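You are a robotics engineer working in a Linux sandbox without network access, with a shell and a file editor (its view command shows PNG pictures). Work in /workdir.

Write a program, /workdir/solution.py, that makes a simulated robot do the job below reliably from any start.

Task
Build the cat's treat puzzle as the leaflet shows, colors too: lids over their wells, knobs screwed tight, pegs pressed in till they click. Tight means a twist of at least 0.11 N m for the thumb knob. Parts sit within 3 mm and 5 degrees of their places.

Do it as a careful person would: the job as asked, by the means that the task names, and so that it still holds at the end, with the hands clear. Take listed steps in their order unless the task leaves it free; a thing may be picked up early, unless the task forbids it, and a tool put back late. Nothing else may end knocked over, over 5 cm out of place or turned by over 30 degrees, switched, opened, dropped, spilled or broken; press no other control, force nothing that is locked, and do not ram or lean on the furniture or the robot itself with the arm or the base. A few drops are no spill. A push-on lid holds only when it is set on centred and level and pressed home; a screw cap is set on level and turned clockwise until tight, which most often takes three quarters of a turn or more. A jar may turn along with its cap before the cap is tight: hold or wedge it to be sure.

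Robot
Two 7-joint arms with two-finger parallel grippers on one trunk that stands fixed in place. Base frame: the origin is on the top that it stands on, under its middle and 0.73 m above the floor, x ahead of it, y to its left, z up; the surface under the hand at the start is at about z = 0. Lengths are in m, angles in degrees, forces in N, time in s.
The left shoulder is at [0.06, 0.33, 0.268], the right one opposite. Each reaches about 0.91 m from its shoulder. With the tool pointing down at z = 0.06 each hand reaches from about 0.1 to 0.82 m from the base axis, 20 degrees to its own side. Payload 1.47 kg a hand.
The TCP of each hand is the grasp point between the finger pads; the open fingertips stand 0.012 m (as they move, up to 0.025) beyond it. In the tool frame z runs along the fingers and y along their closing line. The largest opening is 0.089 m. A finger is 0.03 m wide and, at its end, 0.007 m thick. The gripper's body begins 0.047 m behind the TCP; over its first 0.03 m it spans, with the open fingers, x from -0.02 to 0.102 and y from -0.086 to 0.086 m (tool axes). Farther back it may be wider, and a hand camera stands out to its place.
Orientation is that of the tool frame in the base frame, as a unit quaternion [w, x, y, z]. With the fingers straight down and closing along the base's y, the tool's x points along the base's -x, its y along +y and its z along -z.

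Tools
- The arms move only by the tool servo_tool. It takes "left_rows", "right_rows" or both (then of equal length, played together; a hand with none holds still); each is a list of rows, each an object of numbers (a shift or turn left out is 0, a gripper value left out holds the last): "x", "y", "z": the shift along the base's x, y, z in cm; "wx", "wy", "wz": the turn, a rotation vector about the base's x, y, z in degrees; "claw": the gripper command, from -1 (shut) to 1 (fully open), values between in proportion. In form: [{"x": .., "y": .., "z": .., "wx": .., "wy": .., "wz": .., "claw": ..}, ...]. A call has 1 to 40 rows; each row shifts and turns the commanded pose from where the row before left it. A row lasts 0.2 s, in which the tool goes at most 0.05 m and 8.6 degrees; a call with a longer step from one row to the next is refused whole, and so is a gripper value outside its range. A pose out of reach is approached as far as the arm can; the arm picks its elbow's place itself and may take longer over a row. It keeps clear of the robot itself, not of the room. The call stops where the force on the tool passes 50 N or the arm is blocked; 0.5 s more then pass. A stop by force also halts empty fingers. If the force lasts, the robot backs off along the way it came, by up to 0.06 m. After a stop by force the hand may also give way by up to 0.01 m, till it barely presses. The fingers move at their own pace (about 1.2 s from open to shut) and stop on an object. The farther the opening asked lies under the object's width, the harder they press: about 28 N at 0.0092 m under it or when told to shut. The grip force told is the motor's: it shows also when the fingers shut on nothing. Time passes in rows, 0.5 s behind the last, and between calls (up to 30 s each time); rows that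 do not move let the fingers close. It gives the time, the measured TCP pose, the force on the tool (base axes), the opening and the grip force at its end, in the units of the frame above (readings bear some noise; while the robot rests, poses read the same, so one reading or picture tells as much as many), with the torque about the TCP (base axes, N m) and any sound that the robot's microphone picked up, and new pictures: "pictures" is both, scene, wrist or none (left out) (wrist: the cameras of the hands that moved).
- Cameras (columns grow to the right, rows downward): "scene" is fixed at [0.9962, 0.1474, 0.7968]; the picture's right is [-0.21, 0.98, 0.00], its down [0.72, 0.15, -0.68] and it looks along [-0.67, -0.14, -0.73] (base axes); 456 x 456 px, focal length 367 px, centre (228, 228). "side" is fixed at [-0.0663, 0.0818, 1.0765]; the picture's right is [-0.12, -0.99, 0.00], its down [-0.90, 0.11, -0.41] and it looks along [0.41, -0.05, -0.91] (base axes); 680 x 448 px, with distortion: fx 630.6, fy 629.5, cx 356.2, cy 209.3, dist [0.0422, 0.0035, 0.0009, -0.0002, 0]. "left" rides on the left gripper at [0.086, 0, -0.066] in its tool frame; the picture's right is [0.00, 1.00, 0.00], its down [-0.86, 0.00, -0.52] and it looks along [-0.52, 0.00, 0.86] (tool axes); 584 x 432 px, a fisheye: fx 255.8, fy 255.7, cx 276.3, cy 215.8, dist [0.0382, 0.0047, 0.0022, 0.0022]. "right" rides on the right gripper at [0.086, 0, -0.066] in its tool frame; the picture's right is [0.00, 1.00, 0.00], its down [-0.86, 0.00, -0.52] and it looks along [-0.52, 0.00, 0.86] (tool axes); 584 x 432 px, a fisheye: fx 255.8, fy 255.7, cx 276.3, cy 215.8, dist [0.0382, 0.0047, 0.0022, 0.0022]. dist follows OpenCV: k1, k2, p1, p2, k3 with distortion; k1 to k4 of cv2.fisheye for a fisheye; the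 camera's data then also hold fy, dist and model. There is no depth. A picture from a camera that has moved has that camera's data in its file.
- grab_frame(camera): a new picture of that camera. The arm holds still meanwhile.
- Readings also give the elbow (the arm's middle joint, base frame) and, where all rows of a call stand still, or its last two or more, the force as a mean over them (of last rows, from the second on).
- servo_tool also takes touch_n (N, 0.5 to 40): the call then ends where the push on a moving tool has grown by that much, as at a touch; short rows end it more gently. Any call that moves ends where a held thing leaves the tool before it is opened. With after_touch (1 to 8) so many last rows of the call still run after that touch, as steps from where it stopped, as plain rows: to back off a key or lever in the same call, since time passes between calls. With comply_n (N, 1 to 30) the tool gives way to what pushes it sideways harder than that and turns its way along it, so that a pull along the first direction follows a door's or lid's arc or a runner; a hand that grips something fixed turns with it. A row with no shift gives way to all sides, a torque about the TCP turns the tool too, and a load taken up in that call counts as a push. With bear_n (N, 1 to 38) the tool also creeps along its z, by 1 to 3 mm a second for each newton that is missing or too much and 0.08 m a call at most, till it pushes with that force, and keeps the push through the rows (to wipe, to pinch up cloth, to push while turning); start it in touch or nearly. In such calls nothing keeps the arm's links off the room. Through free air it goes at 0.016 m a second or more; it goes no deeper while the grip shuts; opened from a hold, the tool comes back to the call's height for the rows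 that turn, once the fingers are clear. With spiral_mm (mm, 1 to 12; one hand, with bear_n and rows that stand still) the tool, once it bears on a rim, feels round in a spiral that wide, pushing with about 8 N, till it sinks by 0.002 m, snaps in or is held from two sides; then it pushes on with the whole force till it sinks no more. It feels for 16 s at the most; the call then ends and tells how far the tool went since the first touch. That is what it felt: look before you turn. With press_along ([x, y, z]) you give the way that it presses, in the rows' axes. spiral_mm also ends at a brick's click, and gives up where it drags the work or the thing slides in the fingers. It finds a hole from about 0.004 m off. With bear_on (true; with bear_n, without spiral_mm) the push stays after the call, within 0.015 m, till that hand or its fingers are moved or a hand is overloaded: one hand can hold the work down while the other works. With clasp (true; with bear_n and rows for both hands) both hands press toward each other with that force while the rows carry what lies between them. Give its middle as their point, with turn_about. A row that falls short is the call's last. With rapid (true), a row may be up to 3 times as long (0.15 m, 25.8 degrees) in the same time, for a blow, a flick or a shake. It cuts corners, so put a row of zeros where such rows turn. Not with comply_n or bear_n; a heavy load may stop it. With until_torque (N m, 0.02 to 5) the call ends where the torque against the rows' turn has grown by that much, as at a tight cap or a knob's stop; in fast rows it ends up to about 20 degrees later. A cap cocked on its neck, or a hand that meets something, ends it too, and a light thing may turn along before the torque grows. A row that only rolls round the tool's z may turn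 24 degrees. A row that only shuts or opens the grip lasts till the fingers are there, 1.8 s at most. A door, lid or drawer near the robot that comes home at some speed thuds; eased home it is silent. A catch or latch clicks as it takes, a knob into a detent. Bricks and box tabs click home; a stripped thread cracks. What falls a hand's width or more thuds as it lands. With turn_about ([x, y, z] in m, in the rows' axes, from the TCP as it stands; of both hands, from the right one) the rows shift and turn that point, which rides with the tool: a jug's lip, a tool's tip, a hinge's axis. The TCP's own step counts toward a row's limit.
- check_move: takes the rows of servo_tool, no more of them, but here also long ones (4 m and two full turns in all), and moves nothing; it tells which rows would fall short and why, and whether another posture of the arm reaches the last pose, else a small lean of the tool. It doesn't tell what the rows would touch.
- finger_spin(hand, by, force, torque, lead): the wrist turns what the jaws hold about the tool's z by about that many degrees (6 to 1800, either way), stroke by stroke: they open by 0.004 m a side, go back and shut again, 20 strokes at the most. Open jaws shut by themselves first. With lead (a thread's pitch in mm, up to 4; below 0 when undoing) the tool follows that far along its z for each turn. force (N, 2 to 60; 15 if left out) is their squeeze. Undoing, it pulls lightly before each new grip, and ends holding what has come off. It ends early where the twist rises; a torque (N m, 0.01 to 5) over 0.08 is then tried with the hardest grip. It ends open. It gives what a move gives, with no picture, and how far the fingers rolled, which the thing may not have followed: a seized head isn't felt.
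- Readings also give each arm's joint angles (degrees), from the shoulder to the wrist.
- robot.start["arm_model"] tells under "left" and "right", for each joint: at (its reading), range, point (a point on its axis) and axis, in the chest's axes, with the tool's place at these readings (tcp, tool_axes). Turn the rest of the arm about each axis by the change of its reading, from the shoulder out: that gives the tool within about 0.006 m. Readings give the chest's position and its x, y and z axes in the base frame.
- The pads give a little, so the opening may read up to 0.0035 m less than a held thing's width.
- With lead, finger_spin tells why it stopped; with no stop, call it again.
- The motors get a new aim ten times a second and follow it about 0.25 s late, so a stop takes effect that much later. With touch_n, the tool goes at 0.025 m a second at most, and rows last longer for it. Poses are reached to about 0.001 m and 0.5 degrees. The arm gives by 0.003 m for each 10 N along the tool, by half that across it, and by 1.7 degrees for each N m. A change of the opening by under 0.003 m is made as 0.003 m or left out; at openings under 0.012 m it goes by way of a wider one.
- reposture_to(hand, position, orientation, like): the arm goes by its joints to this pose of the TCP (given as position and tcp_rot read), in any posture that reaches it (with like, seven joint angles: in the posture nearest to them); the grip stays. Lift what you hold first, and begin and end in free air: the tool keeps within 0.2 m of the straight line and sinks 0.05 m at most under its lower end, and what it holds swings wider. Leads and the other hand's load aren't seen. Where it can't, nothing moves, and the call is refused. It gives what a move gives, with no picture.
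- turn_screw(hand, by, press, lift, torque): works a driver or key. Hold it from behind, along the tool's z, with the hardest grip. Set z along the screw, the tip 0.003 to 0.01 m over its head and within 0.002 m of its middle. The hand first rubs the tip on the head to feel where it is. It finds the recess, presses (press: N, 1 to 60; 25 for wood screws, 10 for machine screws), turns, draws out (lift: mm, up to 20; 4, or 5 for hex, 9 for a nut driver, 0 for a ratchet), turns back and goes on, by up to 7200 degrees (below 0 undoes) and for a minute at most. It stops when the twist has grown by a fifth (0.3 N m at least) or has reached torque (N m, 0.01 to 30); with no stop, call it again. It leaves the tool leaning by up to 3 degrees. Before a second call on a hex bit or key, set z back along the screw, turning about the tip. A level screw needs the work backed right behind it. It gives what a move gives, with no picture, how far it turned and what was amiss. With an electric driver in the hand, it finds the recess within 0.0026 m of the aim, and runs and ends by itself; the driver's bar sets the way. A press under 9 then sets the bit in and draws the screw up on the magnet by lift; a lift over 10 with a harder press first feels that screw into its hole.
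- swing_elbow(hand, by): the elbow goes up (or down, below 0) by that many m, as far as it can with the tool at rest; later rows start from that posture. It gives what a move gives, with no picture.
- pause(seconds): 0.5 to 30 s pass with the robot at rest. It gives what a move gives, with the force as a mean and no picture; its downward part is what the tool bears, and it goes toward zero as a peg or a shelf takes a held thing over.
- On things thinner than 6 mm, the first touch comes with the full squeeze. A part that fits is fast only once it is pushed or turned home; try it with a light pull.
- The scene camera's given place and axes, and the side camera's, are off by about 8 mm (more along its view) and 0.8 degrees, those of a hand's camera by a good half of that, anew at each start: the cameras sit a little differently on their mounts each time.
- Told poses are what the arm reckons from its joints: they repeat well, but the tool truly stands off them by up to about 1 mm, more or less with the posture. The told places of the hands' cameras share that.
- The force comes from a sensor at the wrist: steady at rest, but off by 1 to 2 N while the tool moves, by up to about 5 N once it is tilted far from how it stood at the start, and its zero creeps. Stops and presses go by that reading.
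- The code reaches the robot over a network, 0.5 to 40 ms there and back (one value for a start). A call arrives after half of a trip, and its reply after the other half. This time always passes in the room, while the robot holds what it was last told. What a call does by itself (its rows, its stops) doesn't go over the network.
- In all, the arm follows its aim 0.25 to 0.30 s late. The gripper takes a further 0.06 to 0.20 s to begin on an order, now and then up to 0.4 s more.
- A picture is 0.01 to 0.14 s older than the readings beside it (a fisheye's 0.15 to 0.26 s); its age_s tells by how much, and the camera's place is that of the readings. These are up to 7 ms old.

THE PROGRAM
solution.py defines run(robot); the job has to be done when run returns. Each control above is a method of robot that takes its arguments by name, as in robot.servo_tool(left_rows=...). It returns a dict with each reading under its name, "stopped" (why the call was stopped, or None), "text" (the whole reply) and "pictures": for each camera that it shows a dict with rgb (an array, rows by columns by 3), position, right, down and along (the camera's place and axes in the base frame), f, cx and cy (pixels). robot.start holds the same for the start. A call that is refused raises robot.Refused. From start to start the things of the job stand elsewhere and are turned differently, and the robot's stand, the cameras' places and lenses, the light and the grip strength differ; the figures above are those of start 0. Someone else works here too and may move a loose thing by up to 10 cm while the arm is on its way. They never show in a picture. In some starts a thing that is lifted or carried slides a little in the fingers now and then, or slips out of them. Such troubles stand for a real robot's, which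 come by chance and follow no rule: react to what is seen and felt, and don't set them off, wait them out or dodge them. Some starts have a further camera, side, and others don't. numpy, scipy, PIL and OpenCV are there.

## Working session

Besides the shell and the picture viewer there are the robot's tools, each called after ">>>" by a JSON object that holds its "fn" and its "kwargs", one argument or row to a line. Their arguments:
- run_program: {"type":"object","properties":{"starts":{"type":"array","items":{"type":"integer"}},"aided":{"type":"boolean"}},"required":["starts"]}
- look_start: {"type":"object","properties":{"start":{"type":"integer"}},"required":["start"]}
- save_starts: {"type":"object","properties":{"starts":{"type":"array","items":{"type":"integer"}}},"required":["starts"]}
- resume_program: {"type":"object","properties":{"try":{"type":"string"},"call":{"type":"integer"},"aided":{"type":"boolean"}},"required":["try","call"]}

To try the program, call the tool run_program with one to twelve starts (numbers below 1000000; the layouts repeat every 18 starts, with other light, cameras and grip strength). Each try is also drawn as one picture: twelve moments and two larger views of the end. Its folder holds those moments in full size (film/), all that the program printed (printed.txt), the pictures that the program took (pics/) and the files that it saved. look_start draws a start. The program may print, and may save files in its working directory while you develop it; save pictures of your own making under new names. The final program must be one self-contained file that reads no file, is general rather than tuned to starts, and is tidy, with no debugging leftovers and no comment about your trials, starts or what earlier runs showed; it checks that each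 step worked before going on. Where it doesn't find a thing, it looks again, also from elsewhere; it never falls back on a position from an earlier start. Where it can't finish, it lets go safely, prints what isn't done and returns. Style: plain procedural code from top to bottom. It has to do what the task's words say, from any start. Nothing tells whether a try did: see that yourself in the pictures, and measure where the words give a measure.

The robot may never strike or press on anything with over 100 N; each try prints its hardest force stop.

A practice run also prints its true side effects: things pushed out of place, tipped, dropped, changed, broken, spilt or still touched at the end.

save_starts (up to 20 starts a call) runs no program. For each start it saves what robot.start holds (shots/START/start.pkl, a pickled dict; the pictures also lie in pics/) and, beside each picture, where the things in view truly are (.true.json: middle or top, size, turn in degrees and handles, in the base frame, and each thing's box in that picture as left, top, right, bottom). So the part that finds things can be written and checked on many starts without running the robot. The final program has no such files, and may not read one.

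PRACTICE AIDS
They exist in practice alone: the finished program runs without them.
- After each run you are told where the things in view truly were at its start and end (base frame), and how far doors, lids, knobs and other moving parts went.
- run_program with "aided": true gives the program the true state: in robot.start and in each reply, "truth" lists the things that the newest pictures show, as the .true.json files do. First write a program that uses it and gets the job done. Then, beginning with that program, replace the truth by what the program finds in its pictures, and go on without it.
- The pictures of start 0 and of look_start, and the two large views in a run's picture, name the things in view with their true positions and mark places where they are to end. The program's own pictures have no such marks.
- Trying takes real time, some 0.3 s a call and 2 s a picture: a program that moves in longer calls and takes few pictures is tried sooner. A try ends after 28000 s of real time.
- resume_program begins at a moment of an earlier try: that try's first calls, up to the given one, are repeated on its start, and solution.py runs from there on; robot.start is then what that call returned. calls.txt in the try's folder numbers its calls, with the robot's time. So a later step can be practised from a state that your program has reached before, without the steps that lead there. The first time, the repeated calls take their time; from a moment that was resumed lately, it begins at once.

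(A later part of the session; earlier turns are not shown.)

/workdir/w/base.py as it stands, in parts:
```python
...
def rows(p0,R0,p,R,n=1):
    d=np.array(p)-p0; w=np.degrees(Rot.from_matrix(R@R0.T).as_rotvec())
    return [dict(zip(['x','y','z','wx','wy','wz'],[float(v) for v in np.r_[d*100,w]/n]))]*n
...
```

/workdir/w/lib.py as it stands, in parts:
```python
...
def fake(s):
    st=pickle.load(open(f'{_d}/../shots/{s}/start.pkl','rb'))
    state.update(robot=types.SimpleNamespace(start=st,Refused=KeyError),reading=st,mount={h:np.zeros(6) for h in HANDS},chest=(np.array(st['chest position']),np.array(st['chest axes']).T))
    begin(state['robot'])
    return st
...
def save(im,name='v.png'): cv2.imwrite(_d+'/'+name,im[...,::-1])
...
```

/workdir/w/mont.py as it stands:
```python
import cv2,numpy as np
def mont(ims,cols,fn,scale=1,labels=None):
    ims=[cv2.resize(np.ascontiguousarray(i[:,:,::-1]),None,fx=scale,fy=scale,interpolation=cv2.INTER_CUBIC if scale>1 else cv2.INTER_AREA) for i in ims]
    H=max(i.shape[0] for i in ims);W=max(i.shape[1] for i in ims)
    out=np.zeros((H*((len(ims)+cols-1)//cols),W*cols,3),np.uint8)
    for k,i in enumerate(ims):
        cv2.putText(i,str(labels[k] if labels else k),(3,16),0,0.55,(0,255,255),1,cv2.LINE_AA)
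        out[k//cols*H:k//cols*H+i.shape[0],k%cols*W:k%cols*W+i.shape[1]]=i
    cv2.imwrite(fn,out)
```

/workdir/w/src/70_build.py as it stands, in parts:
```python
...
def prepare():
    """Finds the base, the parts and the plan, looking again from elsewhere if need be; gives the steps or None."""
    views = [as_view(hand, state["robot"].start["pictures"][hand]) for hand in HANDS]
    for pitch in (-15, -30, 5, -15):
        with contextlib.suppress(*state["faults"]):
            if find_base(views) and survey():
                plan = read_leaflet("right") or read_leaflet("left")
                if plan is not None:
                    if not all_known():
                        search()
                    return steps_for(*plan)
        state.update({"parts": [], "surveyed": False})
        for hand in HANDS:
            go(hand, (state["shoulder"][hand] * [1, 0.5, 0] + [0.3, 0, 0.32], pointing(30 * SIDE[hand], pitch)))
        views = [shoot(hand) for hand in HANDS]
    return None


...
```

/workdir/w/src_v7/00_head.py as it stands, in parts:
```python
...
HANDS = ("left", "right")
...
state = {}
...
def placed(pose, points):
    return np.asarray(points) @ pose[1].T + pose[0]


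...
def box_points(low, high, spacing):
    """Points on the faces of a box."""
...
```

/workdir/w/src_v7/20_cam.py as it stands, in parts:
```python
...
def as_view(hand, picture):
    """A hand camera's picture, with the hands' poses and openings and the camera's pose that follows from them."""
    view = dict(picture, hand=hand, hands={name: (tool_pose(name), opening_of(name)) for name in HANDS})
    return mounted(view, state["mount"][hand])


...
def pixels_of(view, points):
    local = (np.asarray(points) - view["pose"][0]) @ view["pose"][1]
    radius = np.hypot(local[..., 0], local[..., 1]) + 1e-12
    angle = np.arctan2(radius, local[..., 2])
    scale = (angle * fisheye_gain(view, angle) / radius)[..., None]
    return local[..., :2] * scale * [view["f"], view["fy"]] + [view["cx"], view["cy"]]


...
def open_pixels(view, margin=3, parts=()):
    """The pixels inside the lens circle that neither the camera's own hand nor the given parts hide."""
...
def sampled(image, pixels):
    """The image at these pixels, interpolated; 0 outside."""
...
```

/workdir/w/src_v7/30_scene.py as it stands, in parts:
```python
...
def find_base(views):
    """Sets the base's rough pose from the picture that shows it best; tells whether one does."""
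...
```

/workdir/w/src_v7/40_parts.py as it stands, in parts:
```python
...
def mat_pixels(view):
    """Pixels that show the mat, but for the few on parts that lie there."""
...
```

```bash
cd /workdir/w; cat > t94.py <<'E'
from lib import *
import sys
S=sorted(int(s) for s in os.listdir('../shots'))
ims=[];rows=[]
for s in S:
    st=fake(s)
    V=[as_view(h,st['pictures'][h]) for h in HANDS]
    ok=find_base(V)
    for v in V:
        m=mat_pixels(v);rgb=sampled(v['rgb'],m)
        g=placed(state['base'],box_points((-.09,-.14,0),(.09,.14,0),0.01));px=pixels_of(v,g);px=px[sampled(open_pixels(v),px)>.9];w=sampled(v['rgb'],px)
        gray=v['rgb'].astype(np.float32).mean(2);noise=np.median(np.abs(sampled(gray-cv2.GaussianBlur(gray,(0,0),1.5),np.round(m))))
        rows.append((np.percentile(rgb.mean(1),75),s,v['hand'],np.median(rgb,0),np.median(w,0) if len(w) else None,(w[:,0]>250).mean() if len(w) else -1,noise,ok,v['rgb']))
rows.sort(key=lambda r:r[0])
for r in (rows if len(sys.argv)>1 else rows[:8]+rows[-16:]): print(round(r[0]),r[1],r[2],r[3].round(),r[4] if r[4] is None else r[4].round(),round(r[5],2),round(r[6],2),r[7])
print(len(rows))
sel=rows[:4]+rows[-8:]
ims=[cv2.putText(cv2.resize(r[-1],None,fx=.55,fy=.55),f'{r[1]} {r[2]}',(5,20),0,.6,(255,0,0),2) for r in sel]
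save(np.vstack([np.hstack(ims[k:k+4]) for k in (0,4,8)]))
E
python3 t94.py all
```

```text
numpy/_core/fromnumeric.py:3860: RuntimeWarning: Mean of empty slice.
  return _methods._mean(a, axis=axis, dtype=dtype,
numpy/_core/_methods.py:144: RuntimeWarning: invalid value encountered in divide
  ret = ret.dtype.type(ret / rcount)
Traceback (most recent call last):
  File "/workdir/w/t94.py", line 13, in <module>
    rows.append((np.percentile(rgb.mean(1),75),s,v['hand'],np.median(rgb,0),np.median(w,0) if len(w) else None,(w[:,0]>250).mean() if len(w) else -1,noise,ok,v['rgb']))
                 ~~~~~~~~~~~~~^^^^^^^^^^^^^^^^
IndexError: index -1 is out of bounds for axis 0 with size 0
```

```bash
cd /workdir/w; sed -i 's/        m=mat_pixels(v);rgb=/        m=mat_pixels(v)\n        if len(m)<50: print("no mat",s,v["hand"],ok,state["base"][0]);continue\n        rgb=/' t94.py; python3 t94.py all 2>&1 | grep -v Warn
```

```text
no mat 1 right True [0.318 0.004 0.034]
no mat 2 left True [0.362 0.048 0.034]
no mat 8 right True [0.366 0.05  0.034]
no mat 9 left True [0.364 0.052 0.034]
no mat 10 right True [ 0.314 -0.002  0.034]
no mat 2020 left True [0.358 0.05  0.034]
no mat 3003 left True [0.364 0.046 0.034]
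no mat 3005 right True [0.364 0.004 0.034]
no mat 3008 left True [0.362 0.044 0.034]
no mat 3008 right True [0.362 0.044 0.034]
no mat 3009 right True [0.36  0.048 0.034]
no mat 3014 left True [0.36  0.048 0.034]
no mat 3014 right True [0.36  0.048 0.034]
81 5 right [54. 70. 79.] [144. 119.  88.] 0.0 0.9 True
95 14 right [62. 77. 82.] [236. 188. 135.] 0.06 0.55 True
100 5 left [ 73.  90. 105.] [171. 137.  92.] 0.0 1.24 True
103 3010 right [ 69.  91. 110.] [165. 142. 109.] 0.0 0.88 True
103 3001 right [62. 81. 90.] [210. 172. 123.] 0.1 1.62 True
108 3 left [ 81. 100. 120.] [214. 175. 121.] 0.24 1.16 True
109 3018 right [70. 84. 92.] [231. 191. 146.] 0.26 1.05 True
110 2 right [69. 82. 95.] [237. 201. 153.] 0.01 1.08 True
111 3003 right [73. 86. 96.] [238. 200. 149.] 0.03 1.4 True
111 6 right [ 81. 101. 115.] [186. 148. 108.] 0.01 0.44 True
113 3017 right [ 76.  93. 107.] [178. 145. 112.] 0.0 0.57 True
113 3 right [76. 90. 96.] [239. 191. 137.] 0.44 0.53 True
116 3002 right [ 77.  98. 117.] [216. 181. 143.] 0.2 0.79 True
116 3004 right [ 83. 100. 115.] [181. 146. 112.] 0.0 0.96 True
116 3001 left [ 88. 105. 112.] [185. 149. 102.] 0.0 1.62 True
117 3011 right [ 77. 108. 127.] [163. 143. 115.] 0.0 0.68 True
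119 3006 right [103. 113. 121.] [197. 146. 101.] 0.0 0.64 True
119 3002 left [ 88. 114. 147.] [206. 175. 132.] 0.09 2.06 True
119 11 right [ 95. 108. 122.] [198. 148. 110.] 0.14 0.52 True
120 15 right [ 86. 103. 118.] [192. 156. 119.] 0.14 0.6 True
121 9 right [ 85. 105. 125.] [178. 145. 108.] 0.0 1.44 True
122 13 right [103. 117. 131.] [221. 166. 124.] 0.38 0.81 True
130 3012 right [ 92. 111. 128.] [201. 167. 126.] 0.33 1.55 True
130 3016 right [100. 124. 147.] [165. 132.  95.] 0.0 1.18 True
130 4 right [ 95. 111. 127.] [192. 153. 114.] 0.1 0.55 True
130 3007 left [83. 92. 99.] [213. 157. 102.] 0.15 1.07 True
131 0 right [ 85. 106. 126.] [202. 170. 131.] 0.29 0.97 True
132 3011 left [104. 127. 150.] [143. 115.  79.] 0.0 0.9 True
132 3007 right [108. 128. 143.] [224. 180. 131.] 0.03 1.45 True
133 7 right [105. 125. 144.] [181. 145. 104.] 0.0 1.43 True
133 12 right [106. 126. 140.] [174. 138. 101.] 0.0 0.61 True
133 3000 right [ 93. 109. 125.] [232. 184. 143.] 0.43 1.5 True
134 3013 right [103. 120. 132.] [200. 160. 117.] 0.29 1.19 True
135 8 left [106. 129. 145.] [189. 151.  99.] 0.14 0.54 True
136 3017 left [ 97. 113. 127.] [164. 125.  82.] 0.0 0.72 True
137 14 left [103. 115. 128.] [253. 195. 128.] 0.57 1.22 True
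138 3009 left [105. 129. 156.] [154. 126.  90.] 0.0 1.01 True
139 3018 left [ 96. 115. 136.] [204. 161. 115.] 0.0 0.58 True
146 10 left [126. 138. 143.] [175. 131.  84.] 0.0 1.81 True
149 3015 right [119. 143. 164.] [190. 156. 116.] 0.07 0.56 True
150 3010 left [116. 141. 163.] [198. 159. 111.] 0.09 1.46 True
150 13 left [117. 128. 144.] [163. 125.  91.] 0.0 1.06 True
150 3012 left [102. 117. 135.] [203. 157. 108.] 0.24 0.53 True
152 3013 left [117. 146. 171.] [156. 128.  88.] 0.0 1.39 True
153 17 right [122. 149. 174.] [186. 151. 111.] 0.15 1.03 True
154 0 left [121. 147. 171.] [175. 140. 100.] 0.0 0.68 True
154 3000 left [113. 131. 153.] [199. 153. 105.] 0.32 1.29 True
156 3015 left [128. 151. 173.] [165. 128.  84.] 0.0 0.59 True
156 17 left [117. 135. 146.] [166. 126.  82.] 0.03 0.72 True
159 16 right [126. 151. 170.] [207. 168. 121.] 0.3 1.29 True
159 15 left [116. 138. 152.] [187. 151. 100.] 0.19 1.02 True
161 3006 left [134. 151. 168.] [177. 135.  92.] 0.0 1.39 True
161 3016 left [125. 151. 176.] [168. 132.  88.] 0.01 1.64 True
163 3005 left [111. 133. 157.] [185. 144.  97.] 0.18 0.51 True
164 12 left [135. 156. 178.] [163. 125.  84.] 0.0 0.94 True
165 3004 left [138. 154. 170.] [183. 136.  88.] 0.26 0.57 True
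167 6 left [136. 158. 177.] [203. 157. 103.] 0.35 1.05 True
168 11 left [134. 160. 192.] [179. 140.  99.] 0.09 0.82 True
174 16 left [135. 163. 190.] [164. 133.  90.] 0.0 0.48 True
175 1 left [144. 164. 184.] [207. 158. 108.] 0.33 1.36 True
176 4 left [143. 169. 193.] [209. 166. 113.] 0.35 1.24 True
191 7 left [156. 179. 204.] [196. 151.  98.] 0.22 1.58 True
239 2020 right [175. 207. 233.] [255. 254. 253.] 0.91 0.88 True
63
```

>>> {"fn": "save_starts", "kwargs": {
  "starts": [3020,3021,3022,3023,3024,3025,3026,3027,3028,3029,3030,3031,3032,3033,3034,3035,3036,3037,3038,3039]
}}

```text
shots/3020: start.pkl, pics/000_scene.true.json, pics/000_right.true.json, pics/000_left.true.json, pics/000_side.true.json
shots/3021: start.pkl, pics/000_scene.true.json, pics/000_right.true.json, pics/000_left.true.json, pics/000_side.true.json
shots/3022: start.pkl, pics/000_scene.true.json, pics/000_right.true.json, pics/000_left.true.json, pics/000_side.true.json
shots/3023: start.pkl, pics/000_scene.true.json, pics/000_right.true.json, pics/000_left.true.json, pics/000_side.true.json
shots/3024: start.pkl, pics/000_scene.true.json, pics/000_right.true.json, pics/000_left.true.json, pics/000_side.true.json
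shots/3025: start.pkl, pics/000_scene.true.json, pics/000_right.true.json, pics/000_left.true.json, pics/000_side.true.json
shots/3026: start.pkl, pics/000_scene.true.json, pics/000_right.true.json, pics/000_left.true.json, pics/000_side.true.json
shots/3027: start.pkl, pics/000_scene.true.json, pics/000_right.true.json, pics/000_left.true.json, pics/000_side.true.json
shots/3028: start.pkl, pics/000_scene.true.json, pics/000_right.true.json, pics/000_left.true.json, pics/000_side.true.json
shots/3029: start.pkl, pics/000_scene.true.json, pics/000_right.true.json, pics/000_left.true.json, pics/000_side.true.json
shots/3030: start.pkl, pics/000_scene.true.json, pics/000_right.true.json, pics/000_left.true.json, pics/000_side.true.json
shots/3031: start.pkl, pics/000_scene.true.json, pics/000_right.true.json, pics/000_left.true.json, pics/000_side.true.json
shots/3032: start.pkl, pics/000_scene.true.json, pics/000_right.true.json, pics/000_left.true.json, pics/000_side.true.json
shots/3033: start.pkl, pics/000_scene.true.json, pics/000_right.true.json, pics/000_left.true.json, pics/000_side.true.json
shots/3034: start.pkl, pics/000_scene.true.json, pics/000_right.true.json, pics/000_left.true.json, pics/000_side.true.json
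shots/3035: start.pkl, pics/000_scene.true.json, pics/000_right.true.json, pics/000_left.true.json, pics/000_side.true.json
shots/3036: start.pkl, pics/000_scene.true.json, pics/000_right.true.json, pics/000_left.true.json, pics/000_side.true.json
shots/3037: start.pkl, pics/000_scene.true.json, pics/000_right.true.json, pics/000_left.true.json, pics/000_side.true.json
shots/3038: start.pkl, pics/000_scene.true.json, pics/000_right.true.json, pics/000_left.true.json, pics/000_side.true.json
shots/3039: start.pkl, pics/000_scene.true.json, pics/000_right.true.json, pics/000_left.true.json, pics/000_side.true.json
```

>>> {"fn": "save_starts", "kwargs": {
  "starts": [3040,3041,3042,3043,3044,3045,3046,3047,3048,3049,3050,3051,3052,3053,3054,3055,3056,3057,3058,3059]
}}

```text
shots/3040: start.pkl, pics/000_scene.true.json, pics/000_right.true.json, pics/000_left.true.json, pics/000_side.true.json
shots/3041: start.pkl, pics/000_scene.true.json, pics/000_right.true.json, pics/000_left.true.json, pics/000_side.true.json
shots/3042: start.pkl, pics/000_scene.true.json, pics/000_right.true.json, pics/000_left.true.json, pics/000_side.true.json
shots/3043: start.pkl, pics/000_scene.true.json, pics/000_right.true.json, pics/000_left.true.json, pics/000_side.true.json
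shots/3044: start.pkl, pics/000_scene.true.json, pics/000_right.true.json, pics/000_left.true.json, pics/000_side.true.json
shots/3045: start.pkl, pics/000_scene.true.json, pics/000_right.true.json, pics/000_left.true.json, pics/000_side.true.json
shots/3046: start.pkl, pics/000_scene.true.json, pics/000_right.true.json, pics/000_left.true.json, pics/000_side.true.json
shots/3047: start.pkl, pics/000_scene.true.json, pics/000_right.true.json, pics/000_left.true.json, pics/000_side.true.json
shots/3048: start.pkl, pics/000_scene.true.json, pics/000_right.true.json, pics/000_left.true.json, pics/000_side.true.json
shots/3049: start.pkl, pics/000_scene.true.json, pics/000_right.true.json, pics/000_left.true.json, pics/000_side.true.json
shots/3050: start.pkl, pics/000_scene.true.json, pics/000_right.true.json, pics/000_left.true.json, pics/000_side.true.json
shots/3051: start.pkl, pics/000_scene.true.json, pics/000_right.true.json, pics/000_left.true.json, pics/000_side.true.json
shots/3052: start.pkl, pics/000_scene.true.json, pics/000_right.true.json, pics/000_left.true.json, pics/000_side.true.json
shots/3053: start.pkl, pics/000_scene.true.json, pics/000_right.true.json, pics/000_left.true.json, pics/000_side.true.json
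shots/3054: start.pkl, pics/000_scene.true.json, pics/000_right.true.json, pics/000_left.true.json, pics/000_side.true.json
shots/3055: start.pkl, pics/000_scene.true.json, pics/000_right.true.json, pics/000_left.true.json, pics/000_side.true.json
shots/3056: start.pkl, pics/000_scene.true.json, pics/000_right.true.json, pics/000_left.true.json, pics/000_side.true.json
shots/3057: start.pkl, pics/000_scene.true.json, pics/000_right.true.json, pics/000_left.true.json, pics/000_side.true.json
shots/3058: start.pkl, pics/000_scene.true.json, pics/000_right.true.json, pics/000_left.true.json, pics/000_side.true.json
shots/3059: start.pkl, pics/000_scene.true.json, pics/000_right.true.json, pics/000_left.true.json, pics/000_side.true.json
```

>>> {"fn": "save_starts", "kwargs": {
  "starts": [3060,3061,3062,3063,3064,3065,3066,3067,3068,3069,3070,3071,3072,3073,3074,3075,3076,3077,3078,3079]
}}

```text
shots/3060: start.pkl, pics/000_scene.true.json, pics/000_right.true.json, pics/000_left.true.json, pics/000_side.true.json
shots/3061: start.pkl, pics/000_scene.true.json, pics/000_right.true.json, pics/000_left.true.json, pics/000_side.true.json
shots/3062: start.pkl, pics/000_scene.true.json, pics/000_right.true.json, pics/000_left.true.json, pics/000_side.true.json
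shots/3063: start.pkl, pics/000_scene.true.json, pics/000_right.true.json, pics/000_left.true.json, pics/000_side.true.json
shots/3064: start.pkl, pics/000_scene.true.json, pics/000_right.true.json, pics/000_left.true.json, pics/000_side.true.json
shots/3065: start.pkl, pics/000_scene.true.json, pics/000_right.true.json, pics/000_left.true.json, pics/000_side.true.json
shots/3066: start.pkl, pics/000_scene.true.json, pics/000_right.true.json, pics/000_left.true.json, pics/000_side.true.json
shots/3067: start.pkl, pics/000_scene.true.json, pics/000_right.true.json, pics/000_left.true.json, pics/000_side.true.json
shots/3068: start.pkl, pics/000_scene.true.json, pics/000_right.true.json, pics/000_left.true.json, pics/000_side.true.json
shots/3069: start.pkl, pics/000_scene.true.json, pics/000_right.true.json, pics/000_left.true.json, pics/000_side.true.json
shots/3070: start.pkl, pics/000_scene.true.json, pics/000_right.true.json, pics/000_left.true.json, pics/000_side.true.json
shots/3071: start.pkl, pics/000_scene.true.json, pics/000_right.true.json, pics/000_left.true.json, pics/000_side.true.json
shots/3072: start.pkl, pics/000_scene.true.json, pics/000_right.true.json, pics/000_left.true.json, pics/000_side.true.json
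shots/3073: start.pkl, pics/000_scene.true.json, pics/000_right.true.json, pics/000_left.true.json, pics/000_side.true.json
shots/3074: start.pkl, pics/000_scene.true.json, pics/000_right.true.json, pics/000_left.true.json, pics/000_side.true.json
shots/3075: start.pkl, pics/000_scene.true.json, pics/000_right.true.json, pics/000_left.true.json, pics/000_side.true.json
shots/3076: start.pkl, pics/000_scene.true.json, pics/000_right.true.json, pics/000_left.true.json, pics/000_side.true.json
shots/3077: start.pkl, pics/000_scene.true.json, pics/000_right.true.json, pics/000_left.true.json, pics/000_side.true.json
shots/3078: start.pkl, pics/000_scene.true.json, pics/000_right.true.json, pics/000_left.true.json, pics/000_side.true.json
shots/3079: start.pkl, pics/000_scene.true.json, pics/000_right.true.json, pics/000_left.true.json, pics/000_side.true.json
```

>>> {"fn": "save_starts", "kwargs": {
  "starts": [3080,3081,3082,3083,3084,3085,3086,3087,3088,3089,3090,3091,3092,3093,3094,3095,3096,3097,3098,3099]
}}

```text
shots/3080: start.pkl, pics/000_scene.true.json, pics/000_right.true.json, pics/000_left.true.json, pics/000_side.true.json
shots/3081: start.pkl, pics/000_scene.true.json, pics/000_right.true.json, pics/000_left.true.json, pics/000_side.true.json
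shots/3082: start.pkl, pics/000_scene.true.json, pics/000_right.true.json, pics/000_left.true.json, pics/000_side.true.json
shots/3083: start.pkl, pics/000_scene.true.json, pics/000_right.true.json, pics/000_left.true.json, pics/000_side.true.json
shots/3084: start.pkl, pics/000_scene.true.json, pics/000_right.true.json, pics/000_left.true.json, pics/000_side.true.json
shots/3085: start.pkl, pics/000_scene.true.json, pics/000_right.true.json, pics/000_left.true.json, pics/000_side.true.json
shots/3086: start.pkl, pics/000_scene.true.json, pics/000_right.true.json, pics/000_left.true.json, pics/000_side.true.json
shots/3087: start.pkl, pics/000_scene.true.json, pics/000_right.true.json, pics/000_left.true.json, pics/000_side.true.json
shots/3088: start.pkl, pics/000_scene.true.json, pics/000_right.true.json, pics/000_left.true.json, pics/000_side.true.json
shots/3089: start.pkl, pics/000_scene.true.json, pics/000_right.true.json, pics/000_left.true.json, pics/000_side.true.json
shots/3090: start.pkl, pics/000_scene.true.json, pics/000_right.true.json, pics/000_left.true.json, pics/000_side.true.json
shots/3091: start.pkl, pics/000_scene.true.json, pics/000_right.true.json, pics/000_left.true.json, pics/000_side.true.json
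shots/3092: start.pkl, pics/000_scene.true.json, pics/000_right.true.json, pics/000_left.true.json, pics/000_side.true.json
shots/3093: start.pkl, pics/000_scene.true.json, pics/000_right.true.json, pics/000_left.true.json, pics/000_side.true.json
shots/3094: start.pkl, pics/000_scene.true.json, pics/000_right.true.json, pics/000_left.true.json, pics/000_side.true.json
shots/3095: start.pkl, pics/000_scene.true.json, pics/000_right.true.json, pics/000_left.true.json, pics/000_side.true.json
shots/3096: start.pkl, pics/000_scene.true.json, pics/000_right.true.json, pics/000_left.true.json, pics/000_side.true.json
shots/3097: start.pkl, pics/000_scene.true.json, pics/000_right.true.json, pics/000_left.true.json, pics/000_side.true.json
shots/3098: start.pkl, pics/000_scene.true.json, pics/000_right.true.json, pics/000_left.true.json, pics/000_side.true.json
shots/3099: start.pkl, pics/000_scene.true.json, pics/000_right.true.json, pics/000_left.true.json, pics/000_side.true.json
```

```bash
cd /workdir/w; cat > t95.py <<'E'
import os,cv2,numpy as np,sys
rows=[]
for s in sorted(int(s) for s in os.listdir('../shots')):
    for c in('left','right','scene','side'):
        f=f'../shots/{s}/pics/000_{c}.png'
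        if not os.path.exists(f): continue
        im=cv2.imread(f);g=im.astype(np.float32).mean(2);m=np.ones(g.shape,bool)
        if c in('left','right'):
            y,x=np.mgrid[:g.shape[0],:g.shape[1]];m=np.hypot(x-276,y-216)<260
        hp=g-cv2.GaussianBlur(g,(0,0),1.0);bp=cv2.GaussianBlur(g,(0,0),.8)-cv2.GaussianBlur(g,(0,0),1.6);lp=cv2.GaussianBlur(g,(0,0),2.5)-cv2.GaussianBlur(g,(0,0),5)
        mean=im[m].mean(0)
        rows.append(dict(s=s,c=c,level=g[m].mean(),sat=(g[m]>248).mean(),noise=np.median(np.abs(hp[m])),sharp=np.percentile(np.abs(bp[m]),97)/np.percentile(np.abs(lp[m]),97),cast=np.log(mean[2]/mean[0]),green=np.log(mean[1]**2/mean[0]/mean[2]),dark=np.percentile(g[m],2),im=im))
for grp in(('left','right'),('scene',),('side',)):
    R=[r for r in rows if r['c'] in grp];print(grp,len(R))
    for k in('level','sat','noise','sharp','cast','green','dark'):
        R.sort(key=lambda r:r[k]);f=lambda r:f"{r['s']}{r['c'][0]}:{r[k]:.2f}"
        print(' ',k,*map(f,R[:5]),'.. med',round(R[len(R)//2][k],2),'..',*map(f,R[-7:]))
R=[r for r in rows if r['c'] in('left','right')];sel=[]
for k,idx in(('level',(0,1,-1,-2,-3,-4)),('noise',(-1,-2)),('sharp',(0,1,2)),('cast',(0,-1)),('green',(0,-1)),('dark',(-1,))):
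    R.sort(key=lambda r:r[k]);sel+=[(k,R[i]) for i in idx]
ims=[cv2.putText(cv2.resize(r['im'],None,fx=.55,fy=.55,interpolation=cv2.INTER_AREA),f"{r['s']} {r['c']} {k}",(5,20),0,.6,(0,0,255),2) for k,r in sel]
cv2.imwrite('v.png',np.vstack([np.hstack(ims[k:k+4]) for k in (0,4,8,12)]))
E
python3 t95.py
```

```text
('left', 'right') 236
  level 5r:83.59 3066r:98.80 3008r:99.45 3045r:99.71 3010r:100.44 .. med 130.83 .. 3034l:157.19 3027l:157.61 1l:158.15 3073l:160.87 3091l:166.14 3074l:166.41 2020r:205.45
  sat 5r:0.00 3066r:0.00 3008r:0.00 3045r:0.00 3010r:0.00 .. med 0.01 .. 3034l:0.11 3073l:0.11 3082l:0.11 3074l:0.11 1l:0.12 3091l:0.13 2020r:0.26
  noise 3028l:0.55 3017r:0.57 6r:0.57 3099r:0.58 3093l:0.58 .. med 0.95 .. 3000r:1.54 3058l:1.54 3003r:1.54 3001l:1.55 3074r:1.58 5l:1.60 3002l:1.73
  sharp 3067r:0.46 3030l:0.47 3097r:0.48 3039r:0.48 3045r:0.48 .. med 0.64 .. 3056l:0.76 3042l:0.77 3008l:0.77 3055l:0.78 3034l:0.79 3038l:0.80 3002l:0.80
  cast 3022r:-0.20 3002l:-0.01 3021l:0.04 3097l:0.05 3096l:0.05 .. med 0.21 .. 3084r:0.37 3025r:0.37 3028r:0.37 13r:0.37 3006r:0.38 3047r:0.39 3055r:0.43
  green 3022r:-0.30 3025r:-0.05 13r:-0.02 11r:-0.01 2l:-0.01 .. med 0.05 .. 3095l:0.10 3001l:0.10 8l:0.10 3023l:0.11 3087l:0.11 3028l:0.12 3065l:0.13
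  dark 5r:16.00 3066r:16.00 3008r:16.67 3014l:16.67 3001l:16.67 .. med 26.0 .. 3000l:35.33 3l:35.67 1l:37.00 3074l:38.67 3080l:39.00 3061l:41.00 2020r:63.33
('scene',) 118
  level 3039s:98.96 3055s:101.24 3010s:106.24 3025s:106.37 3037s:106.47 .. med 124.58 .. 3043s:147.56 3073s:148.36 3023s:149.37 17s:150.81 8s:152.78 3085s:157.11 3046s:159.53
  sat 3039s:0.00 3055s:0.00 3010s:0.00 3037s:0.00 12s:0.00 .. med 0.03 .. 3027s:0.09 17s:0.09 3014s:0.09 3066s:0.10 3072s:0.10 3085s:0.10 2s:0.12
  noise 3005s:0.66 3002s:0.70 3032s:0.74 3091s:0.77 3007s:0.80 .. med 1.28 .. 3004s:1.83 3029s:1.85 3040s:1.86 14s:1.92 3030s:1.93 3068s:2.04 3059s:2.04
  sharp 3025s:0.63 3016s:0.63 7s:0.64 3s:0.65 3038s:0.65 .. med 0.79 .. 3050s:0.90 3073s:0.91 3006s:0.91 5s:0.91 3000s:0.91 3091s:0.94 3057s:0.96
  cast 3005s:-0.03 3065s:0.06 3050s:0.07 3085s:0.08 3029s:0.10 .. med 0.21 .. 3088s:0.30 3024s:0.31 3080s:0.31 3055s:0.34 3044s:0.35 3047s:0.37 3052s:0.38
  green 3042s:-0.00 3094s:0.00 3090s:0.00 3040s:0.01 3033s:0.01 .. med 0.05 .. 3023s:0.09 3081s:0.09 3087s:0.09 3048s:0.09 3013s:0.09 3071s:0.09 3005s:0.10
  dark 3050s:16.67 3086s:18.67 3082s:18.67 3000s:19.00 3093s:19.67 .. med 30.0 .. 3005s:42.67 8s:43.33 3024s:43.67 3046s:48.00 3002s:48.33 3070s:49.00 3085s:50.67
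('side',) 118
  level 3074s:91.57 3020s:101.80 3055s:102.30 3035s:106.05 2020s:106.82 .. med 124.32 .. 3058s:137.22 3088s:137.43 3098s:139.00 3014s:139.79 14s:145.96 3093s:153.49 3048s:155.42
  sat 3074s:0.00 3020s:0.00 3055s:0.00 2020s:0.00 3086s:0.00 .. med 0.05 .. 11s:0.11 3075s:0.11 3056s:0.11 3045s:0.12 0s:0.13 3007s:0.14 3097s:0.15
  noise 3083s:0.53 3011s:0.56 3035s:0.57 3085s:0.57 3056s:0.58 .. med 1.07 .. 3066s:1.50 3027s:1.50 3078s:1.50 3029s:1.51 3038s:1.57 3004s:1.58 3048s:1.68
  sharp 0s:0.59 11s:0.60 3009s:0.60 6s:0.60 3089s:0.60 .. med 0.68 .. 3092s:0.76 3033s:0.77 3004s:0.77 3s:0.77 3013s:0.77 3044s:0.78 9s:0.78
  cast 3035s:0.04 3029s:0.07 3021s:0.08 3014s:0.09 3045s:0.09 .. med 0.2 .. 3072s:0.30 3073s:0.30 3057s:0.31 3061s:0.32 2020s:0.33 3038s:0.34 3034s:0.35
  green 3034s:-0.02 3077s:-0.02 3014s:-0.01 3009s:-0.00 3062s:-0.00 .. med 0.03 .. 3s:0.07 3022s:0.08 3067s:0.08 3031s:0.09 3048s:0.09 3013s:0.10 9s:0.10
  dark 4s:16.00 3082s:18.67 13s:19.33 3092s:19.67 3098s:20.67 .. med 33.0 .. 11s:45.67 3002s:46.67 3099s:47.00 3067s:49.00 3027s:50.00 3006s:56.67 3000s:57.67
```

View /workdir/w/v.png

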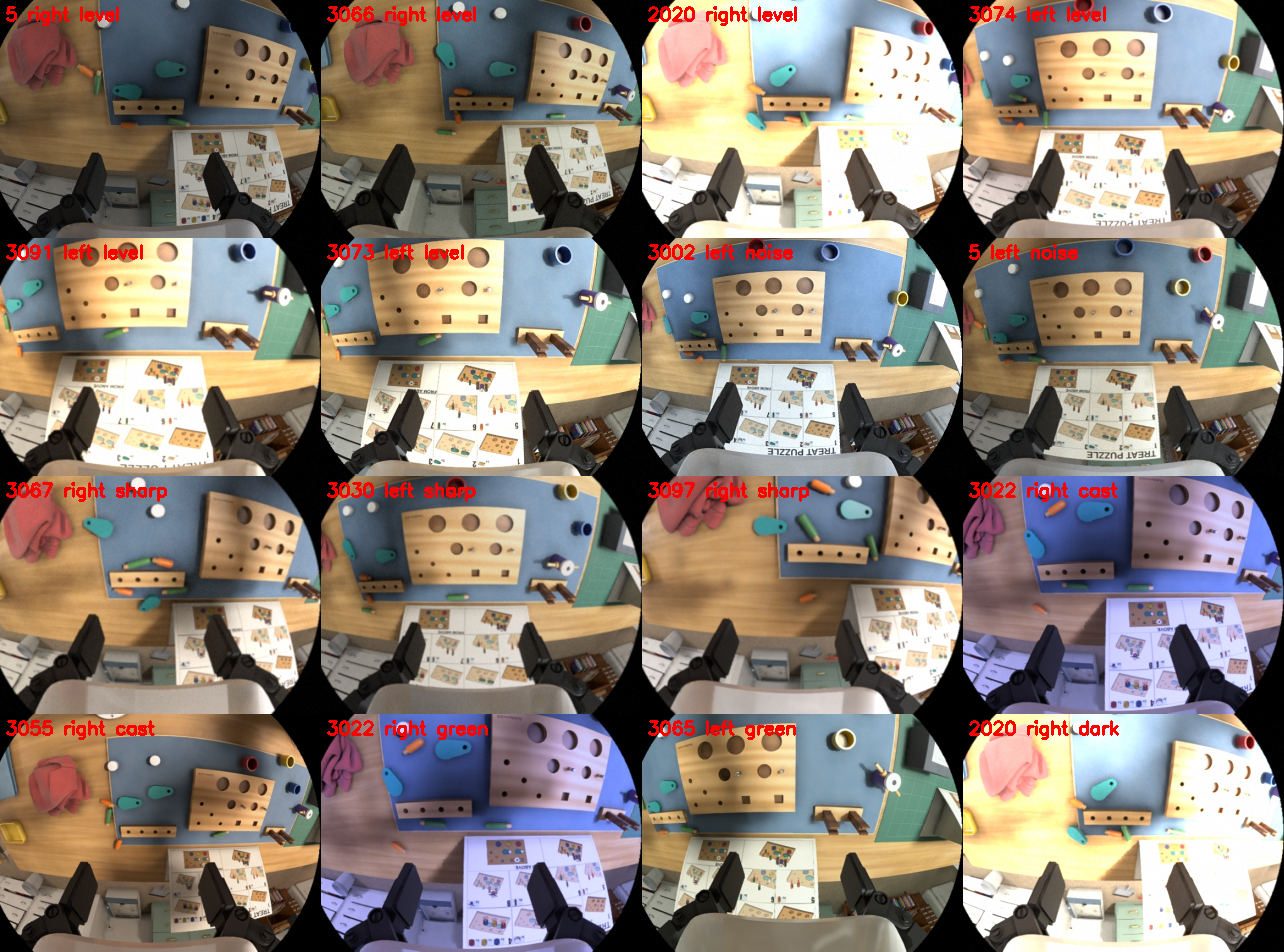

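>>> {"fn": "save_starts", "kwargs": {
  "starts": [3100,3101,3102,3103,3104,3105,3106,3107,3108,3109,3110,3111,3112,3113,3114,3115,3116,3117,3118,3119]
}}

```text
shots/3100: start.pkl, pics/000_scene.true.json, pics/000_right.true.json, pics/000_left.true.json, pics/000_side.true.json
shots/3101: start.pkl, pics/000_scene.true.json, pics/000_right.true.json, pics/000_left.true.json, pics/000_side.true.json
shots/3102: start.pkl, pics/000_scene.true.json, pics/000_right.true.json, pics/000_left.true.json, pics/000_side.true.json
shots/3103: start.pkl, pics/000_scene.true.json, pics/000_right.true.json, pics/000_left.true.json, pics/000_side.true.json
shots/3104: start.pkl, pics/000_scene.true.json, pics/000_right.true.json, pics/000_left.true.json, pics/000_side.true.json
shots/3105: start.pkl, pics/000_scene.true.json, pics/000_right.true.json, pics/000_left.true.json, pics/000_side.true.json
shots/3106: start.pkl, pics/000_scene.true.json, pics/000_right.true.json, pics/000_left.true.json, pics/000_side.true.json
shots/3107: start.pkl, pics/000_scene.true.json, pics/000_right.true.json, pics/000_left.true.json, pics/000_side.true.json
shots/3108: start.pkl, pics/000_scene.true.json, pics/000_right.true.json, pics/000_left.true.json, pics/000_side.true.json
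shots/3109: start.pkl, pics/000_scene.true.json, pics/000_right.true.json, pics/000_left.true.json, pics/000_side.true.json
shots/3110: start.pkl, pics/000_scene.true.json, pics/000_right.true.json, pics/000_left.true.json, pics/000_side.true.json
shots/3111: start.pkl, pics/000_scene.true.json, pics/000_right.true.json, pics/000_left.true.json, pics/000_side.true.json
shots/3112: start.pkl, pics/000_scene.true.json, pics/000_right.true.json, pics/000_left.true.json, pics/000_side.true.json
shots/3113: start.pkl, pics/000_scene.true.json, pics/000_right.true.json, pics/000_left.true.json, pics/000_side.true.json
shots/3114: start.pkl, pics/000_scene.true.json, pics/000_right.true.json, pics/000_left.true.json, pics/000_side.true.json
shots/3115: start.pkl, pics/000_scene.true.json, pics/000_right.true.json, pics/000_left.true.json, pics/000_side.true.json
shots/3116: start.pkl, pics/000_scene.true.json, pics/000_right.true.json, pics/000_left.true.json, pics/000_side.true.json
shots/3117: start.pkl, pics/000_scene.true.json, pics/000_right.true.json, pics/000_left.true.json, pics/000_side.true.json
shots/3118: start.pkl, pics/000_scene.true.json, pics/000_right.true.json, pics/000_left.true.json, pics/000_side.true.json
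shots/3119: start.pkl, pics/000_scene.true.json, pics/000_right.true.json, pics/000_left.true.json, pics/000_side.true.json
```

>>> {"fn": "save_starts", "kwargs": {
  "starts": [3120,3121,3122,3123,3124,3125,3126,3127,3128,3129,3130,3131,3132,3133,3134,3135,3136,3137,3138,3139]
}}

```text
shots/3120: start.pkl, pics/000_scene.true.json, pics/000_right.true.json, pics/000_left.true.json, pics/000_side.true.json
shots/3121: start.pkl, pics/000_scene.true.json, pics/000_right.true.json, pics/000_left.true.json, pics/000_side.true.json
shots/3122: start.pkl, pics/000_scene.true.json, pics/000_right.true.json, pics/000_left.true.json, pics/000_side.true.json
shots/3123: start.pkl, pics/000_scene.true.json, pics/000_right.true.json, pics/000_left.true.json, pics/000_side.true.json
shots/3124: start.pkl, pics/000_scene.true.json, pics/000_right.true.json, pics/000_left.true.json, pics/000_side.true.json
shots/3125: start.pkl, pics/000_scene.true.json, pics/000_right.true.json, pics/000_left.true.json, pics/000_side.true.json
shots/3126: start.pkl, pics/000_scene.true.json, pics/000_right.true.json, pics/000_left.true.json, pics/000_side.true.json
shots/3127: start.pkl, pics/000_scene.true.json, pics/000_right.true.json, pics/000_left.true.json, pics/000_side.true.json
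shots/3128: start.pkl, pics/000_scene.true.json, pics/000_right.true.json, pics/000_left.true.json, pics/000_side.true.json
shots/3129: start.pkl, pics/000_scene.true.json, pics/000_right.true.json, pics/000_left.true.json, pics/000_side.true.json
shots/3130: start.pkl, pics/000_scene.true.json, pics/000_right.true.json, pics/000_left.true.json, pics/000_side.true.json
shots/3131: start.pkl, pics/000_scene.true.json, pics/000_right.true.json, pics/000_left.true.json, pics/000_side.true.json
shots/3132: start.pkl, pics/000_scene.true.json, pics/000_right.true.json, pics/000_left.true.json, pics/000_side.true.json
shots/3133: start.pkl, pics/000_scene.true.json, pics/000_right.true.json, pics/000_left.true.json, pics/000_side.true.json
shots/3134: start.pkl, pics/000_scene.true.json, pics/000_right.true.json, pics/000_left.true.json, pics/000_side.true.json
shots/3135: start.pkl, pics/000_scene.true.json, pics/000_right.true.json, pics/000_left.true.json, pics/000_side.true.json
shots/3136: start.pkl, pics/000_scene.true.json, pics/000_right.true.json, pics/000_left.true.json, pics/000_side.true.json
shots/3137: start.pkl, pics/000_scene.true.json, pics/000_right.true.json, pics/000_left.true.json, pics/000_side.true.json
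shots/3138: start.pkl, pics/000_scene.true.json, pics/000_right.true.json, pics/000_left.true.json, pics/000_side.true.json
shots/3139: start.pkl, pics/000_scene.true.json, pics/000_right.true.json, pics/000_left.true.json, pics/000_side.true.json
```

>>> {"fn": "save_starts", "kwargs": {
  "starts": [3140,3141,3142,3143,3144,3145,3146,3147,3148,3149,3150,3151,3152,3153,3154,3155,3156,3157,3158,3159]
}}

```text
shots/3140: start.pkl, pics/000_scene.true.json, pics/000_right.true.json, pics/000_left.true.json, pics/000_side.true.json
shots/3141: start.pkl, pics/000_scene.true.json, pics/000_right.true.json, pics/000_left.true.json, pics/000_side.true.json
shots/3142: start.pkl, pics/000_scene.true.json, pics/000_right.true.json, pics/000_left.true.json, pics/000_side.true.json
shots/3143: start.pkl, pics/000_scene.true.json, pics/000_right.true.json, pics/000_left.true.json, pics/000_side.true.json
shots/3144: start.pkl, pics/000_scene.true.json, pics/000_right.true.json, pics/000_left.true.json, pics/000_side.true.json
shots/3145: start.pkl, pics/000_scene.true.json, pics/000_right.true.json, pics/000_left.true.json, pics/000_side.true.json
shots/3146: start.pkl, pics/000_scene.true.json, pics/000_right.true.json, pics/000_left.true.json, pics/000_side.true.json
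shots/3147: start.pkl, pics/000_scene.true.json, pics/000_right.true.json, pics/000_left.true.json, pics/000_side.true.json
shots/3148: start.pkl, pics/000_scene.true.json, pics/000_right.true.json, pics/000_left.true.json, pics/000_side.true.json
shots/3149: start.pkl, pics/000_scene.true.json, pics/000_right.true.json, pics/000_left.true.json, pics/000_side.true.json
shots/3150: start.pkl, pics/000_scene.true.json, pics/000_right.true.json, pics/000_left.true.json, pics/000_side.true.json
shots/3151: start.pkl, pics/000_scene.true.json, pics/000_right.true.json, pics/000_left.true.json, pics/000_side.true.json
shots/3152: start.pkl, pics/000_scene.true.json, pics/000_right.true.json, pics/000_left.true.json, pics/000_side.true.json
shots/3153: start.pkl, pics/000_scene.true.json, pics/000_right.true.json, pics/000_left.true.json, pics/000_side.true.json
shots/3154: start.pkl, pics/000_scene.true.json, pics/000_right.true.json, pics/000_left.true.json, pics/000_side.true.json
shots/3155: start.pkl, pics/000_scene.true.json, pics/000_right.true.json, pics/000_left.true.json, pics/000_side.true.json
shots/3156: start.pkl, pics/000_scene.true.json, pics/000_right.true.json, pics/000_left.true.json, pics/000_side.true.json
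shots/3157: start.pkl, pics/000_scene.true.json, pics/000_right.true.json, pics/000_left.true.json, pics/000_side.true.json
shots/3158: start.pkl, pics/000_scene.true.json, pics/000_right.true.json, pics/000_left.true.json, pics/000_side.true.json
shots/3159: start.pkl, pics/000_scene.true.json, pics/000_right.true.json, pics/000_left.true.json, pics/000_side.true.json
```

>>> {"fn": "save_starts", "kwargs": {
  "starts": [3160,3161,3162,3163,3164,3165,3166,3167,3168,3169,3170,3171,3172,3173,3174,3175,3176,3177,3178,3179]
}}

```text
shots/3160: start.pkl, pics/000_scene.true.json, pics/000_right.true.json, pics/000_left.true.json, pics/000_side.true.json
shots/3161: start.pkl, pics/000_scene.true.json, pics/000_right.true.json, pics/000_left.true.json, pics/000_side.true.json
shots/3162: start.pkl, pics/000_scene.true.json, pics/000_right.true.json, pics/000_left.true.json, pics/000_side.true.json
shots/3163: start.pkl, pics/000_scene.true.json, pics/000_right.true.json, pics/000_left.true.json, pics/000_side.true.json
shots/3164: start.pkl, pics/000_scene.true.json, pics/000_right.true.json, pics/000_left.true.json, pics/000_side.true.json
shots/3165: start.pkl, pics/000_scene.true.json, pics/000_right.true.json, pics/000_left.true.json, pics/000_side.true.json
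shots/3166: start.pkl, pics/000_scene.true.json, pics/000_right.true.json, pics/000_left.true.json, pics/000_side.true.json
shots/3167: start.pkl, pics/000_scene.true.json, pics/000_right.true.json, pics/000_left.true.json, pics/000_side.true.json
shots/3168: start.pkl, pics/000_scene.true.json, pics/000_right.true.json, pics/000_left.true.json, pics/000_side.true.json
shots/3169: start.pkl, pics/000_scene.true.json, pics/000_right.true.json, pics/000_left.true.json, pics/000_side.true.json
shots/3170: start.pkl, pics/000_scene.true.json, pics/000_right.true.json, pics/000_left.true.json, pics/000_side.true.json
shots/3171: start.pkl, pics/000_scene.true.json, pics/000_right.true.json, pics/000_left.true.json, pics/000_side.true.json
shots/3172: start.pkl, pics/000_scene.true.json, pics/000_right.true.json, pics/000_left.true.json, pics/000_side.true.json
shots/3173: start.pkl, pics/000_scene.true.json, pics/000_right.true.json, pics/000_left.true.json, pics/000_side.true.json
shots/3174: start.pkl, pics/000_scene.true.json, pics/000_right.true.json, pics/000_left.true.json, pics/000_side.true.json
shots/3175: start.pkl, pics/000_scene.true.json, pics/000_right.true.json, pics/000_left.true.json, pics/000_side.true.json
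shots/3176: start.pkl, pics/000_scene.true.json, pics/000_right.true.json, pics/000_left.true.json, pics/000_side.true.json
shots/3177: start.pkl, pics/000_scene.true.json, pics/000_right.true.json, pics/000_left.true.json, pics/000_side.true.json
shots/3178: start.pkl, pics/000_scene.true.json, pics/000_right.true.json, pics/000_left.true.json, pics/000_side.true.json
shots/3179: start.pkl, pics/000_scene.true.json, pics/000_right.true.json, pics/000_left.true.json, pics/000_side.true.json
```

>>> {"fn": "save_starts", "kwargs": {
  "starts": [3180,3181,3182,3183,3184,3185,3186,3187,3188,3189,3190,3191,3192,3193,3194,3195,3196,3197,3198,3199]
}}

```text
shots/3180: start.pkl, pics/000_scene.true.json, pics/000_right.true.json, pics/000_left.true.json, pics/000_side.true.json
shots/3181: start.pkl, pics/000_scene.true.json, pics/000_right.true.json, pics/000_left.true.json, pics/000_side.true.json
shots/3182: start.pkl, pics/000_scene.true.json, pics/000_right.true.json, pics/000_left.true.json, pics/000_side.true.json
shots/3183: start.pkl, pics/000_scene.true.json, pics/000_right.true.json, pics/000_left.true.json, pics/000_side.true.json
shots/3184: start.pkl, pics/000_scene.true.json, pics/000_right.true.json, pics/000_left.true.json, pics/000_side.true.json
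shots/3185: start.pkl, pics/000_scene.true.json, pics/000_right.true.json, pics/000_left.true.json, pics/000_side.true.json
shots/3186: start.pkl, pics/000_scene.true.json, pics/000_right.true.json, pics/000_left.true.json, pics/000_side.true.json
shots/3187: start.pkl, pics/000_scene.true.json, pics/000_right.true.json, pics/000_left.true.json, pics/000_side.true.json
shots/3188: start.pkl, pics/000_scene.true.json, pics/000_right.true.json, pics/000_left.true.json, pics/000_side.true.json
shots/3189: start.pkl, pics/000_scene.true.json, pics/000_right.true.json, pics/000_left.true.json, pics/000_side.true.json
shots/3190: start.pkl, pics/000_scene.true.json, pics/000_right.true.json, pics/000_left.true.json, pics/000_side.true.json
shots/3191: start.pkl, pics/000_scene.true.json, pics/000_right.true.json, pics/000_left.true.json, pics/000_side.true.json
shots/3192: start.pkl, pics/000_scene.true.json, pics/000_right.true.json, pics/000_left.true.json, pics/000_side.true.json
shots/3193: start.pkl, pics/000_scene.true.json, pics/000_right.true.json, pics/000_left.true.json, pics/000_side.true.json
shots/3194: start.pkl, pics/000_scene.true.json, pics/000_right.true.json, pics/000_left.true.json, pics/000_side.true.json
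shots/3195: start.pkl, pics/000_scene.true.json, pics/000_right.true.json, pics/000_left.true.json, pics/000_side.true.json
shots/3196: start.pkl, pics/000_scene.true.json, pics/000_right.true.json, pics/000_left.true.json, pics/000_side.true.json
shots/3197: start.pkl, pics/000_scene.true.json, pics/000_right.true.json, pics/000_left.true.json, pics/000_side.true.json
shots/3198: start.pkl, pics/000_scene.true.json, pics/000_right.true.json, pics/000_left.true.json, pics/000_side.true.json
shots/3199: start.pkl, pics/000_scene.true.json, pics/000_right.true.json, pics/000_left.true.json, pics/000_side.true.json
```

>>> {"fn": "save_starts", "kwargs": {
  "starts": [3200,3201,3202,3203,3204,3205,3206,3207,3208,3209,3210,3211,3212,3213,3214,3215,3216,3217,3218,3219]
}}

```text
shots/3200: start.pkl, pics/000_scene.true.json, pics/000_right.true.json, pics/000_left.true.json, pics/000_side.true.json
shots/3201: start.pkl, pics/000_scene.true.json, pics/000_right.true.json, pics/000_left.true.json, pics/000_side.true.json
shots/3202: start.pkl, pics/000_scene.true.json, pics/000_right.true.json, pics/000_left.true.json, pics/000_side.true.json
shots/3203: start.pkl, pics/000_scene.true.json, pics/000_right.true.json, pics/000_left.true.json, pics/000_side.true.json
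shots/3204: start.pkl, pics/000_scene.true.json, pics/000_right.true.json, pics/000_left.true.json, pics/000_side.true.json
shots/3205: start.pkl, pics/000_scene.true.json, pics/000_right.true.json, pics/000_left.true.json, pics/000_side.true.json
shots/3206: start.pkl, pics/000_scene.true.json, pics/000_right.true.json, pics/000_left.true.json, pics/000_side.true.json
shots/3207: start.pkl, pics/000_scene.true.json, pics/000_right.true.json, pics/000_left.true.json, pics/000_side.true.json
shots/3208: start.pkl, pics/000_scene.true.json, pics/000_right.true.json, pics/000_left.true.json, pics/000_side.true.json
shots/3209: start.pkl, pics/000_scene.true.json, pics/000_right.true.json, pics/000_left.true.json, pics/000_side.true.json
shots/3210: start.pkl, pics/000_scene.true.json, pics/000_right.true.json, pics/000_left.true.json, pics/000_side.true.json
shots/3211: start.pkl, pics/000_scene.true.json, pics/000_right.true.json, pics/000_left.true.json, pics/000_side.true.json
shots/3212: start.pkl, pics/000_scene.true.json, pics/000_right.true.json, pics/000_left.true.json, pics/000_side.true.json
shots/3213: start.pkl, pics/000_scene.true.json, pics/000_right.true.json, pics/000_left.true.json, pics/000_side.true.json
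shots/3214: start.pkl, pics/000_scene.true.json, pics/000_right.true.json, pics/000_left.true.json, pics/000_side.true.json
shots/3215: start.pkl, pics/000_scene.true.json, pics/000_right.true.json, pics/000_left.true.json, pics/000_side.true.json
shots/3216: start.pkl, pics/000_scene.true.json, pics/000_right.true.json, pics/000_left.true.json, pics/000_side.true.json
shots/3217: start.pkl, pics/000_scene.true.json, pics/000_right.true.json, pics/000_left.true.json, pics/000_side.true.json
shots/3218: start.pkl, pics/000_scene.true.json, pics/000_right.true.json, pics/000_left.true.json, pics/000_side.true.json
shots/3219: start.pkl, pics/000_scene.true.json, pics/000_right.true.json, pics/000_left.true.json, pics/000_side.true.json
```

>>> {"fn": "save_starts", "kwargs": {
  "starts": [3220,3221,3222,3223,3224,3225,3226,3227,3228,3229,3230,3231,3232,3233,3234,3235,3236,3237,3238,3239]
}}

```text
shots/3220: start.pkl, pics/000_scene.true.json, pics/000_right.true.json, pics/000_left.true.json, pics/000_side.true.json
shots/3221: start.pkl, pics/000_scene.true.json, pics/000_right.true.json, pics/000_left.true.json, pics/000_side.true.json
shots/3222: start.pkl, pics/000_scene.true.json, pics/000_right.true.json, pics/000_left.true.json, pics/000_side.true.json
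shots/3223: start.pkl, pics/000_scene.true.json, pics/000_right.true.json, pics/000_left.true.json, pics/000_side.true.json
shots/3224: start.pkl, pics/000_scene.true.json, pics/000_right.true.json, pics/000_left.true.json, pics/000_side.true.json
shots/3225: start.pkl, pics/000_scene.true.json, pics/000_right.true.json, pics/000_left.true.json, pics/000_side.true.json
shots/3226: start.pkl, pics/000_scene.true.json, pics/000_right.true.json, pics/000_left.true.json, pics/000_side.true.json
shots/3227: start.pkl, pics/000_scene.true.json, pics/000_right.true.json, pics/000_left.true.json, pics/000_side.true.json
shots/3228: start.pkl, pics/000_scene.true.json, pics/000_right.true.json, pics/000_left.true.json, pics/000_side.true.json
shots/3229: start.pkl, pics/000_scene.true.json, pics/000_right.true.json, pics/000_left.true.json, pics/000_side.true.json
shots/3230: start.pkl, pics/000_scene.true.json, pics/000_right.true.json, pics/000_left.true.json, pics/000_side.true.json
shots/3231: start.pkl, pics/000_scene.true.json, pics/000_right.true.json, pics/000_left.true.json, pics/000_side.true.json
shots/3232: start.pkl, pics/000_scene.true.json, pics/000_right.true.json, pics/000_left.true.json, pics/000_side.true.json
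shots/3233: start.pkl, pics/000_scene.true.json, pics/000_right.true.json, pics/000_left.true.json, pics/000_side.true.json
shots/3234: start.pkl, pics/000_scene.true.json, pics/000_right.true.json, pics/000_left.true.json, pics/000_side.true.json
shots/3235: start.pkl, pics/000_scene.true.json, pics/000_right.true.json, pics/000_left.true.json, pics/000_side.true.json
shots/3236: start.pkl, pics/000_scene.true.json, pics/000_right.true.json, pics/000_left.true.json, pics/000_side.true.json
shots/3237: start.pkl, pics/000_scene.true.json, pics/000_right.true.json, pics/000_left.true.json, pics/000_side.true.json
shots/3238: start.pkl, pics/000_scene.true.json, pics/000_right.true.json, pics/000_left.true.json, pics/000_side.true.json
shots/3239: start.pkl, pics/000_scene.true.json, pics/000_right.true.json, pics/000_left.true.json, pics/000_side.true.json
```

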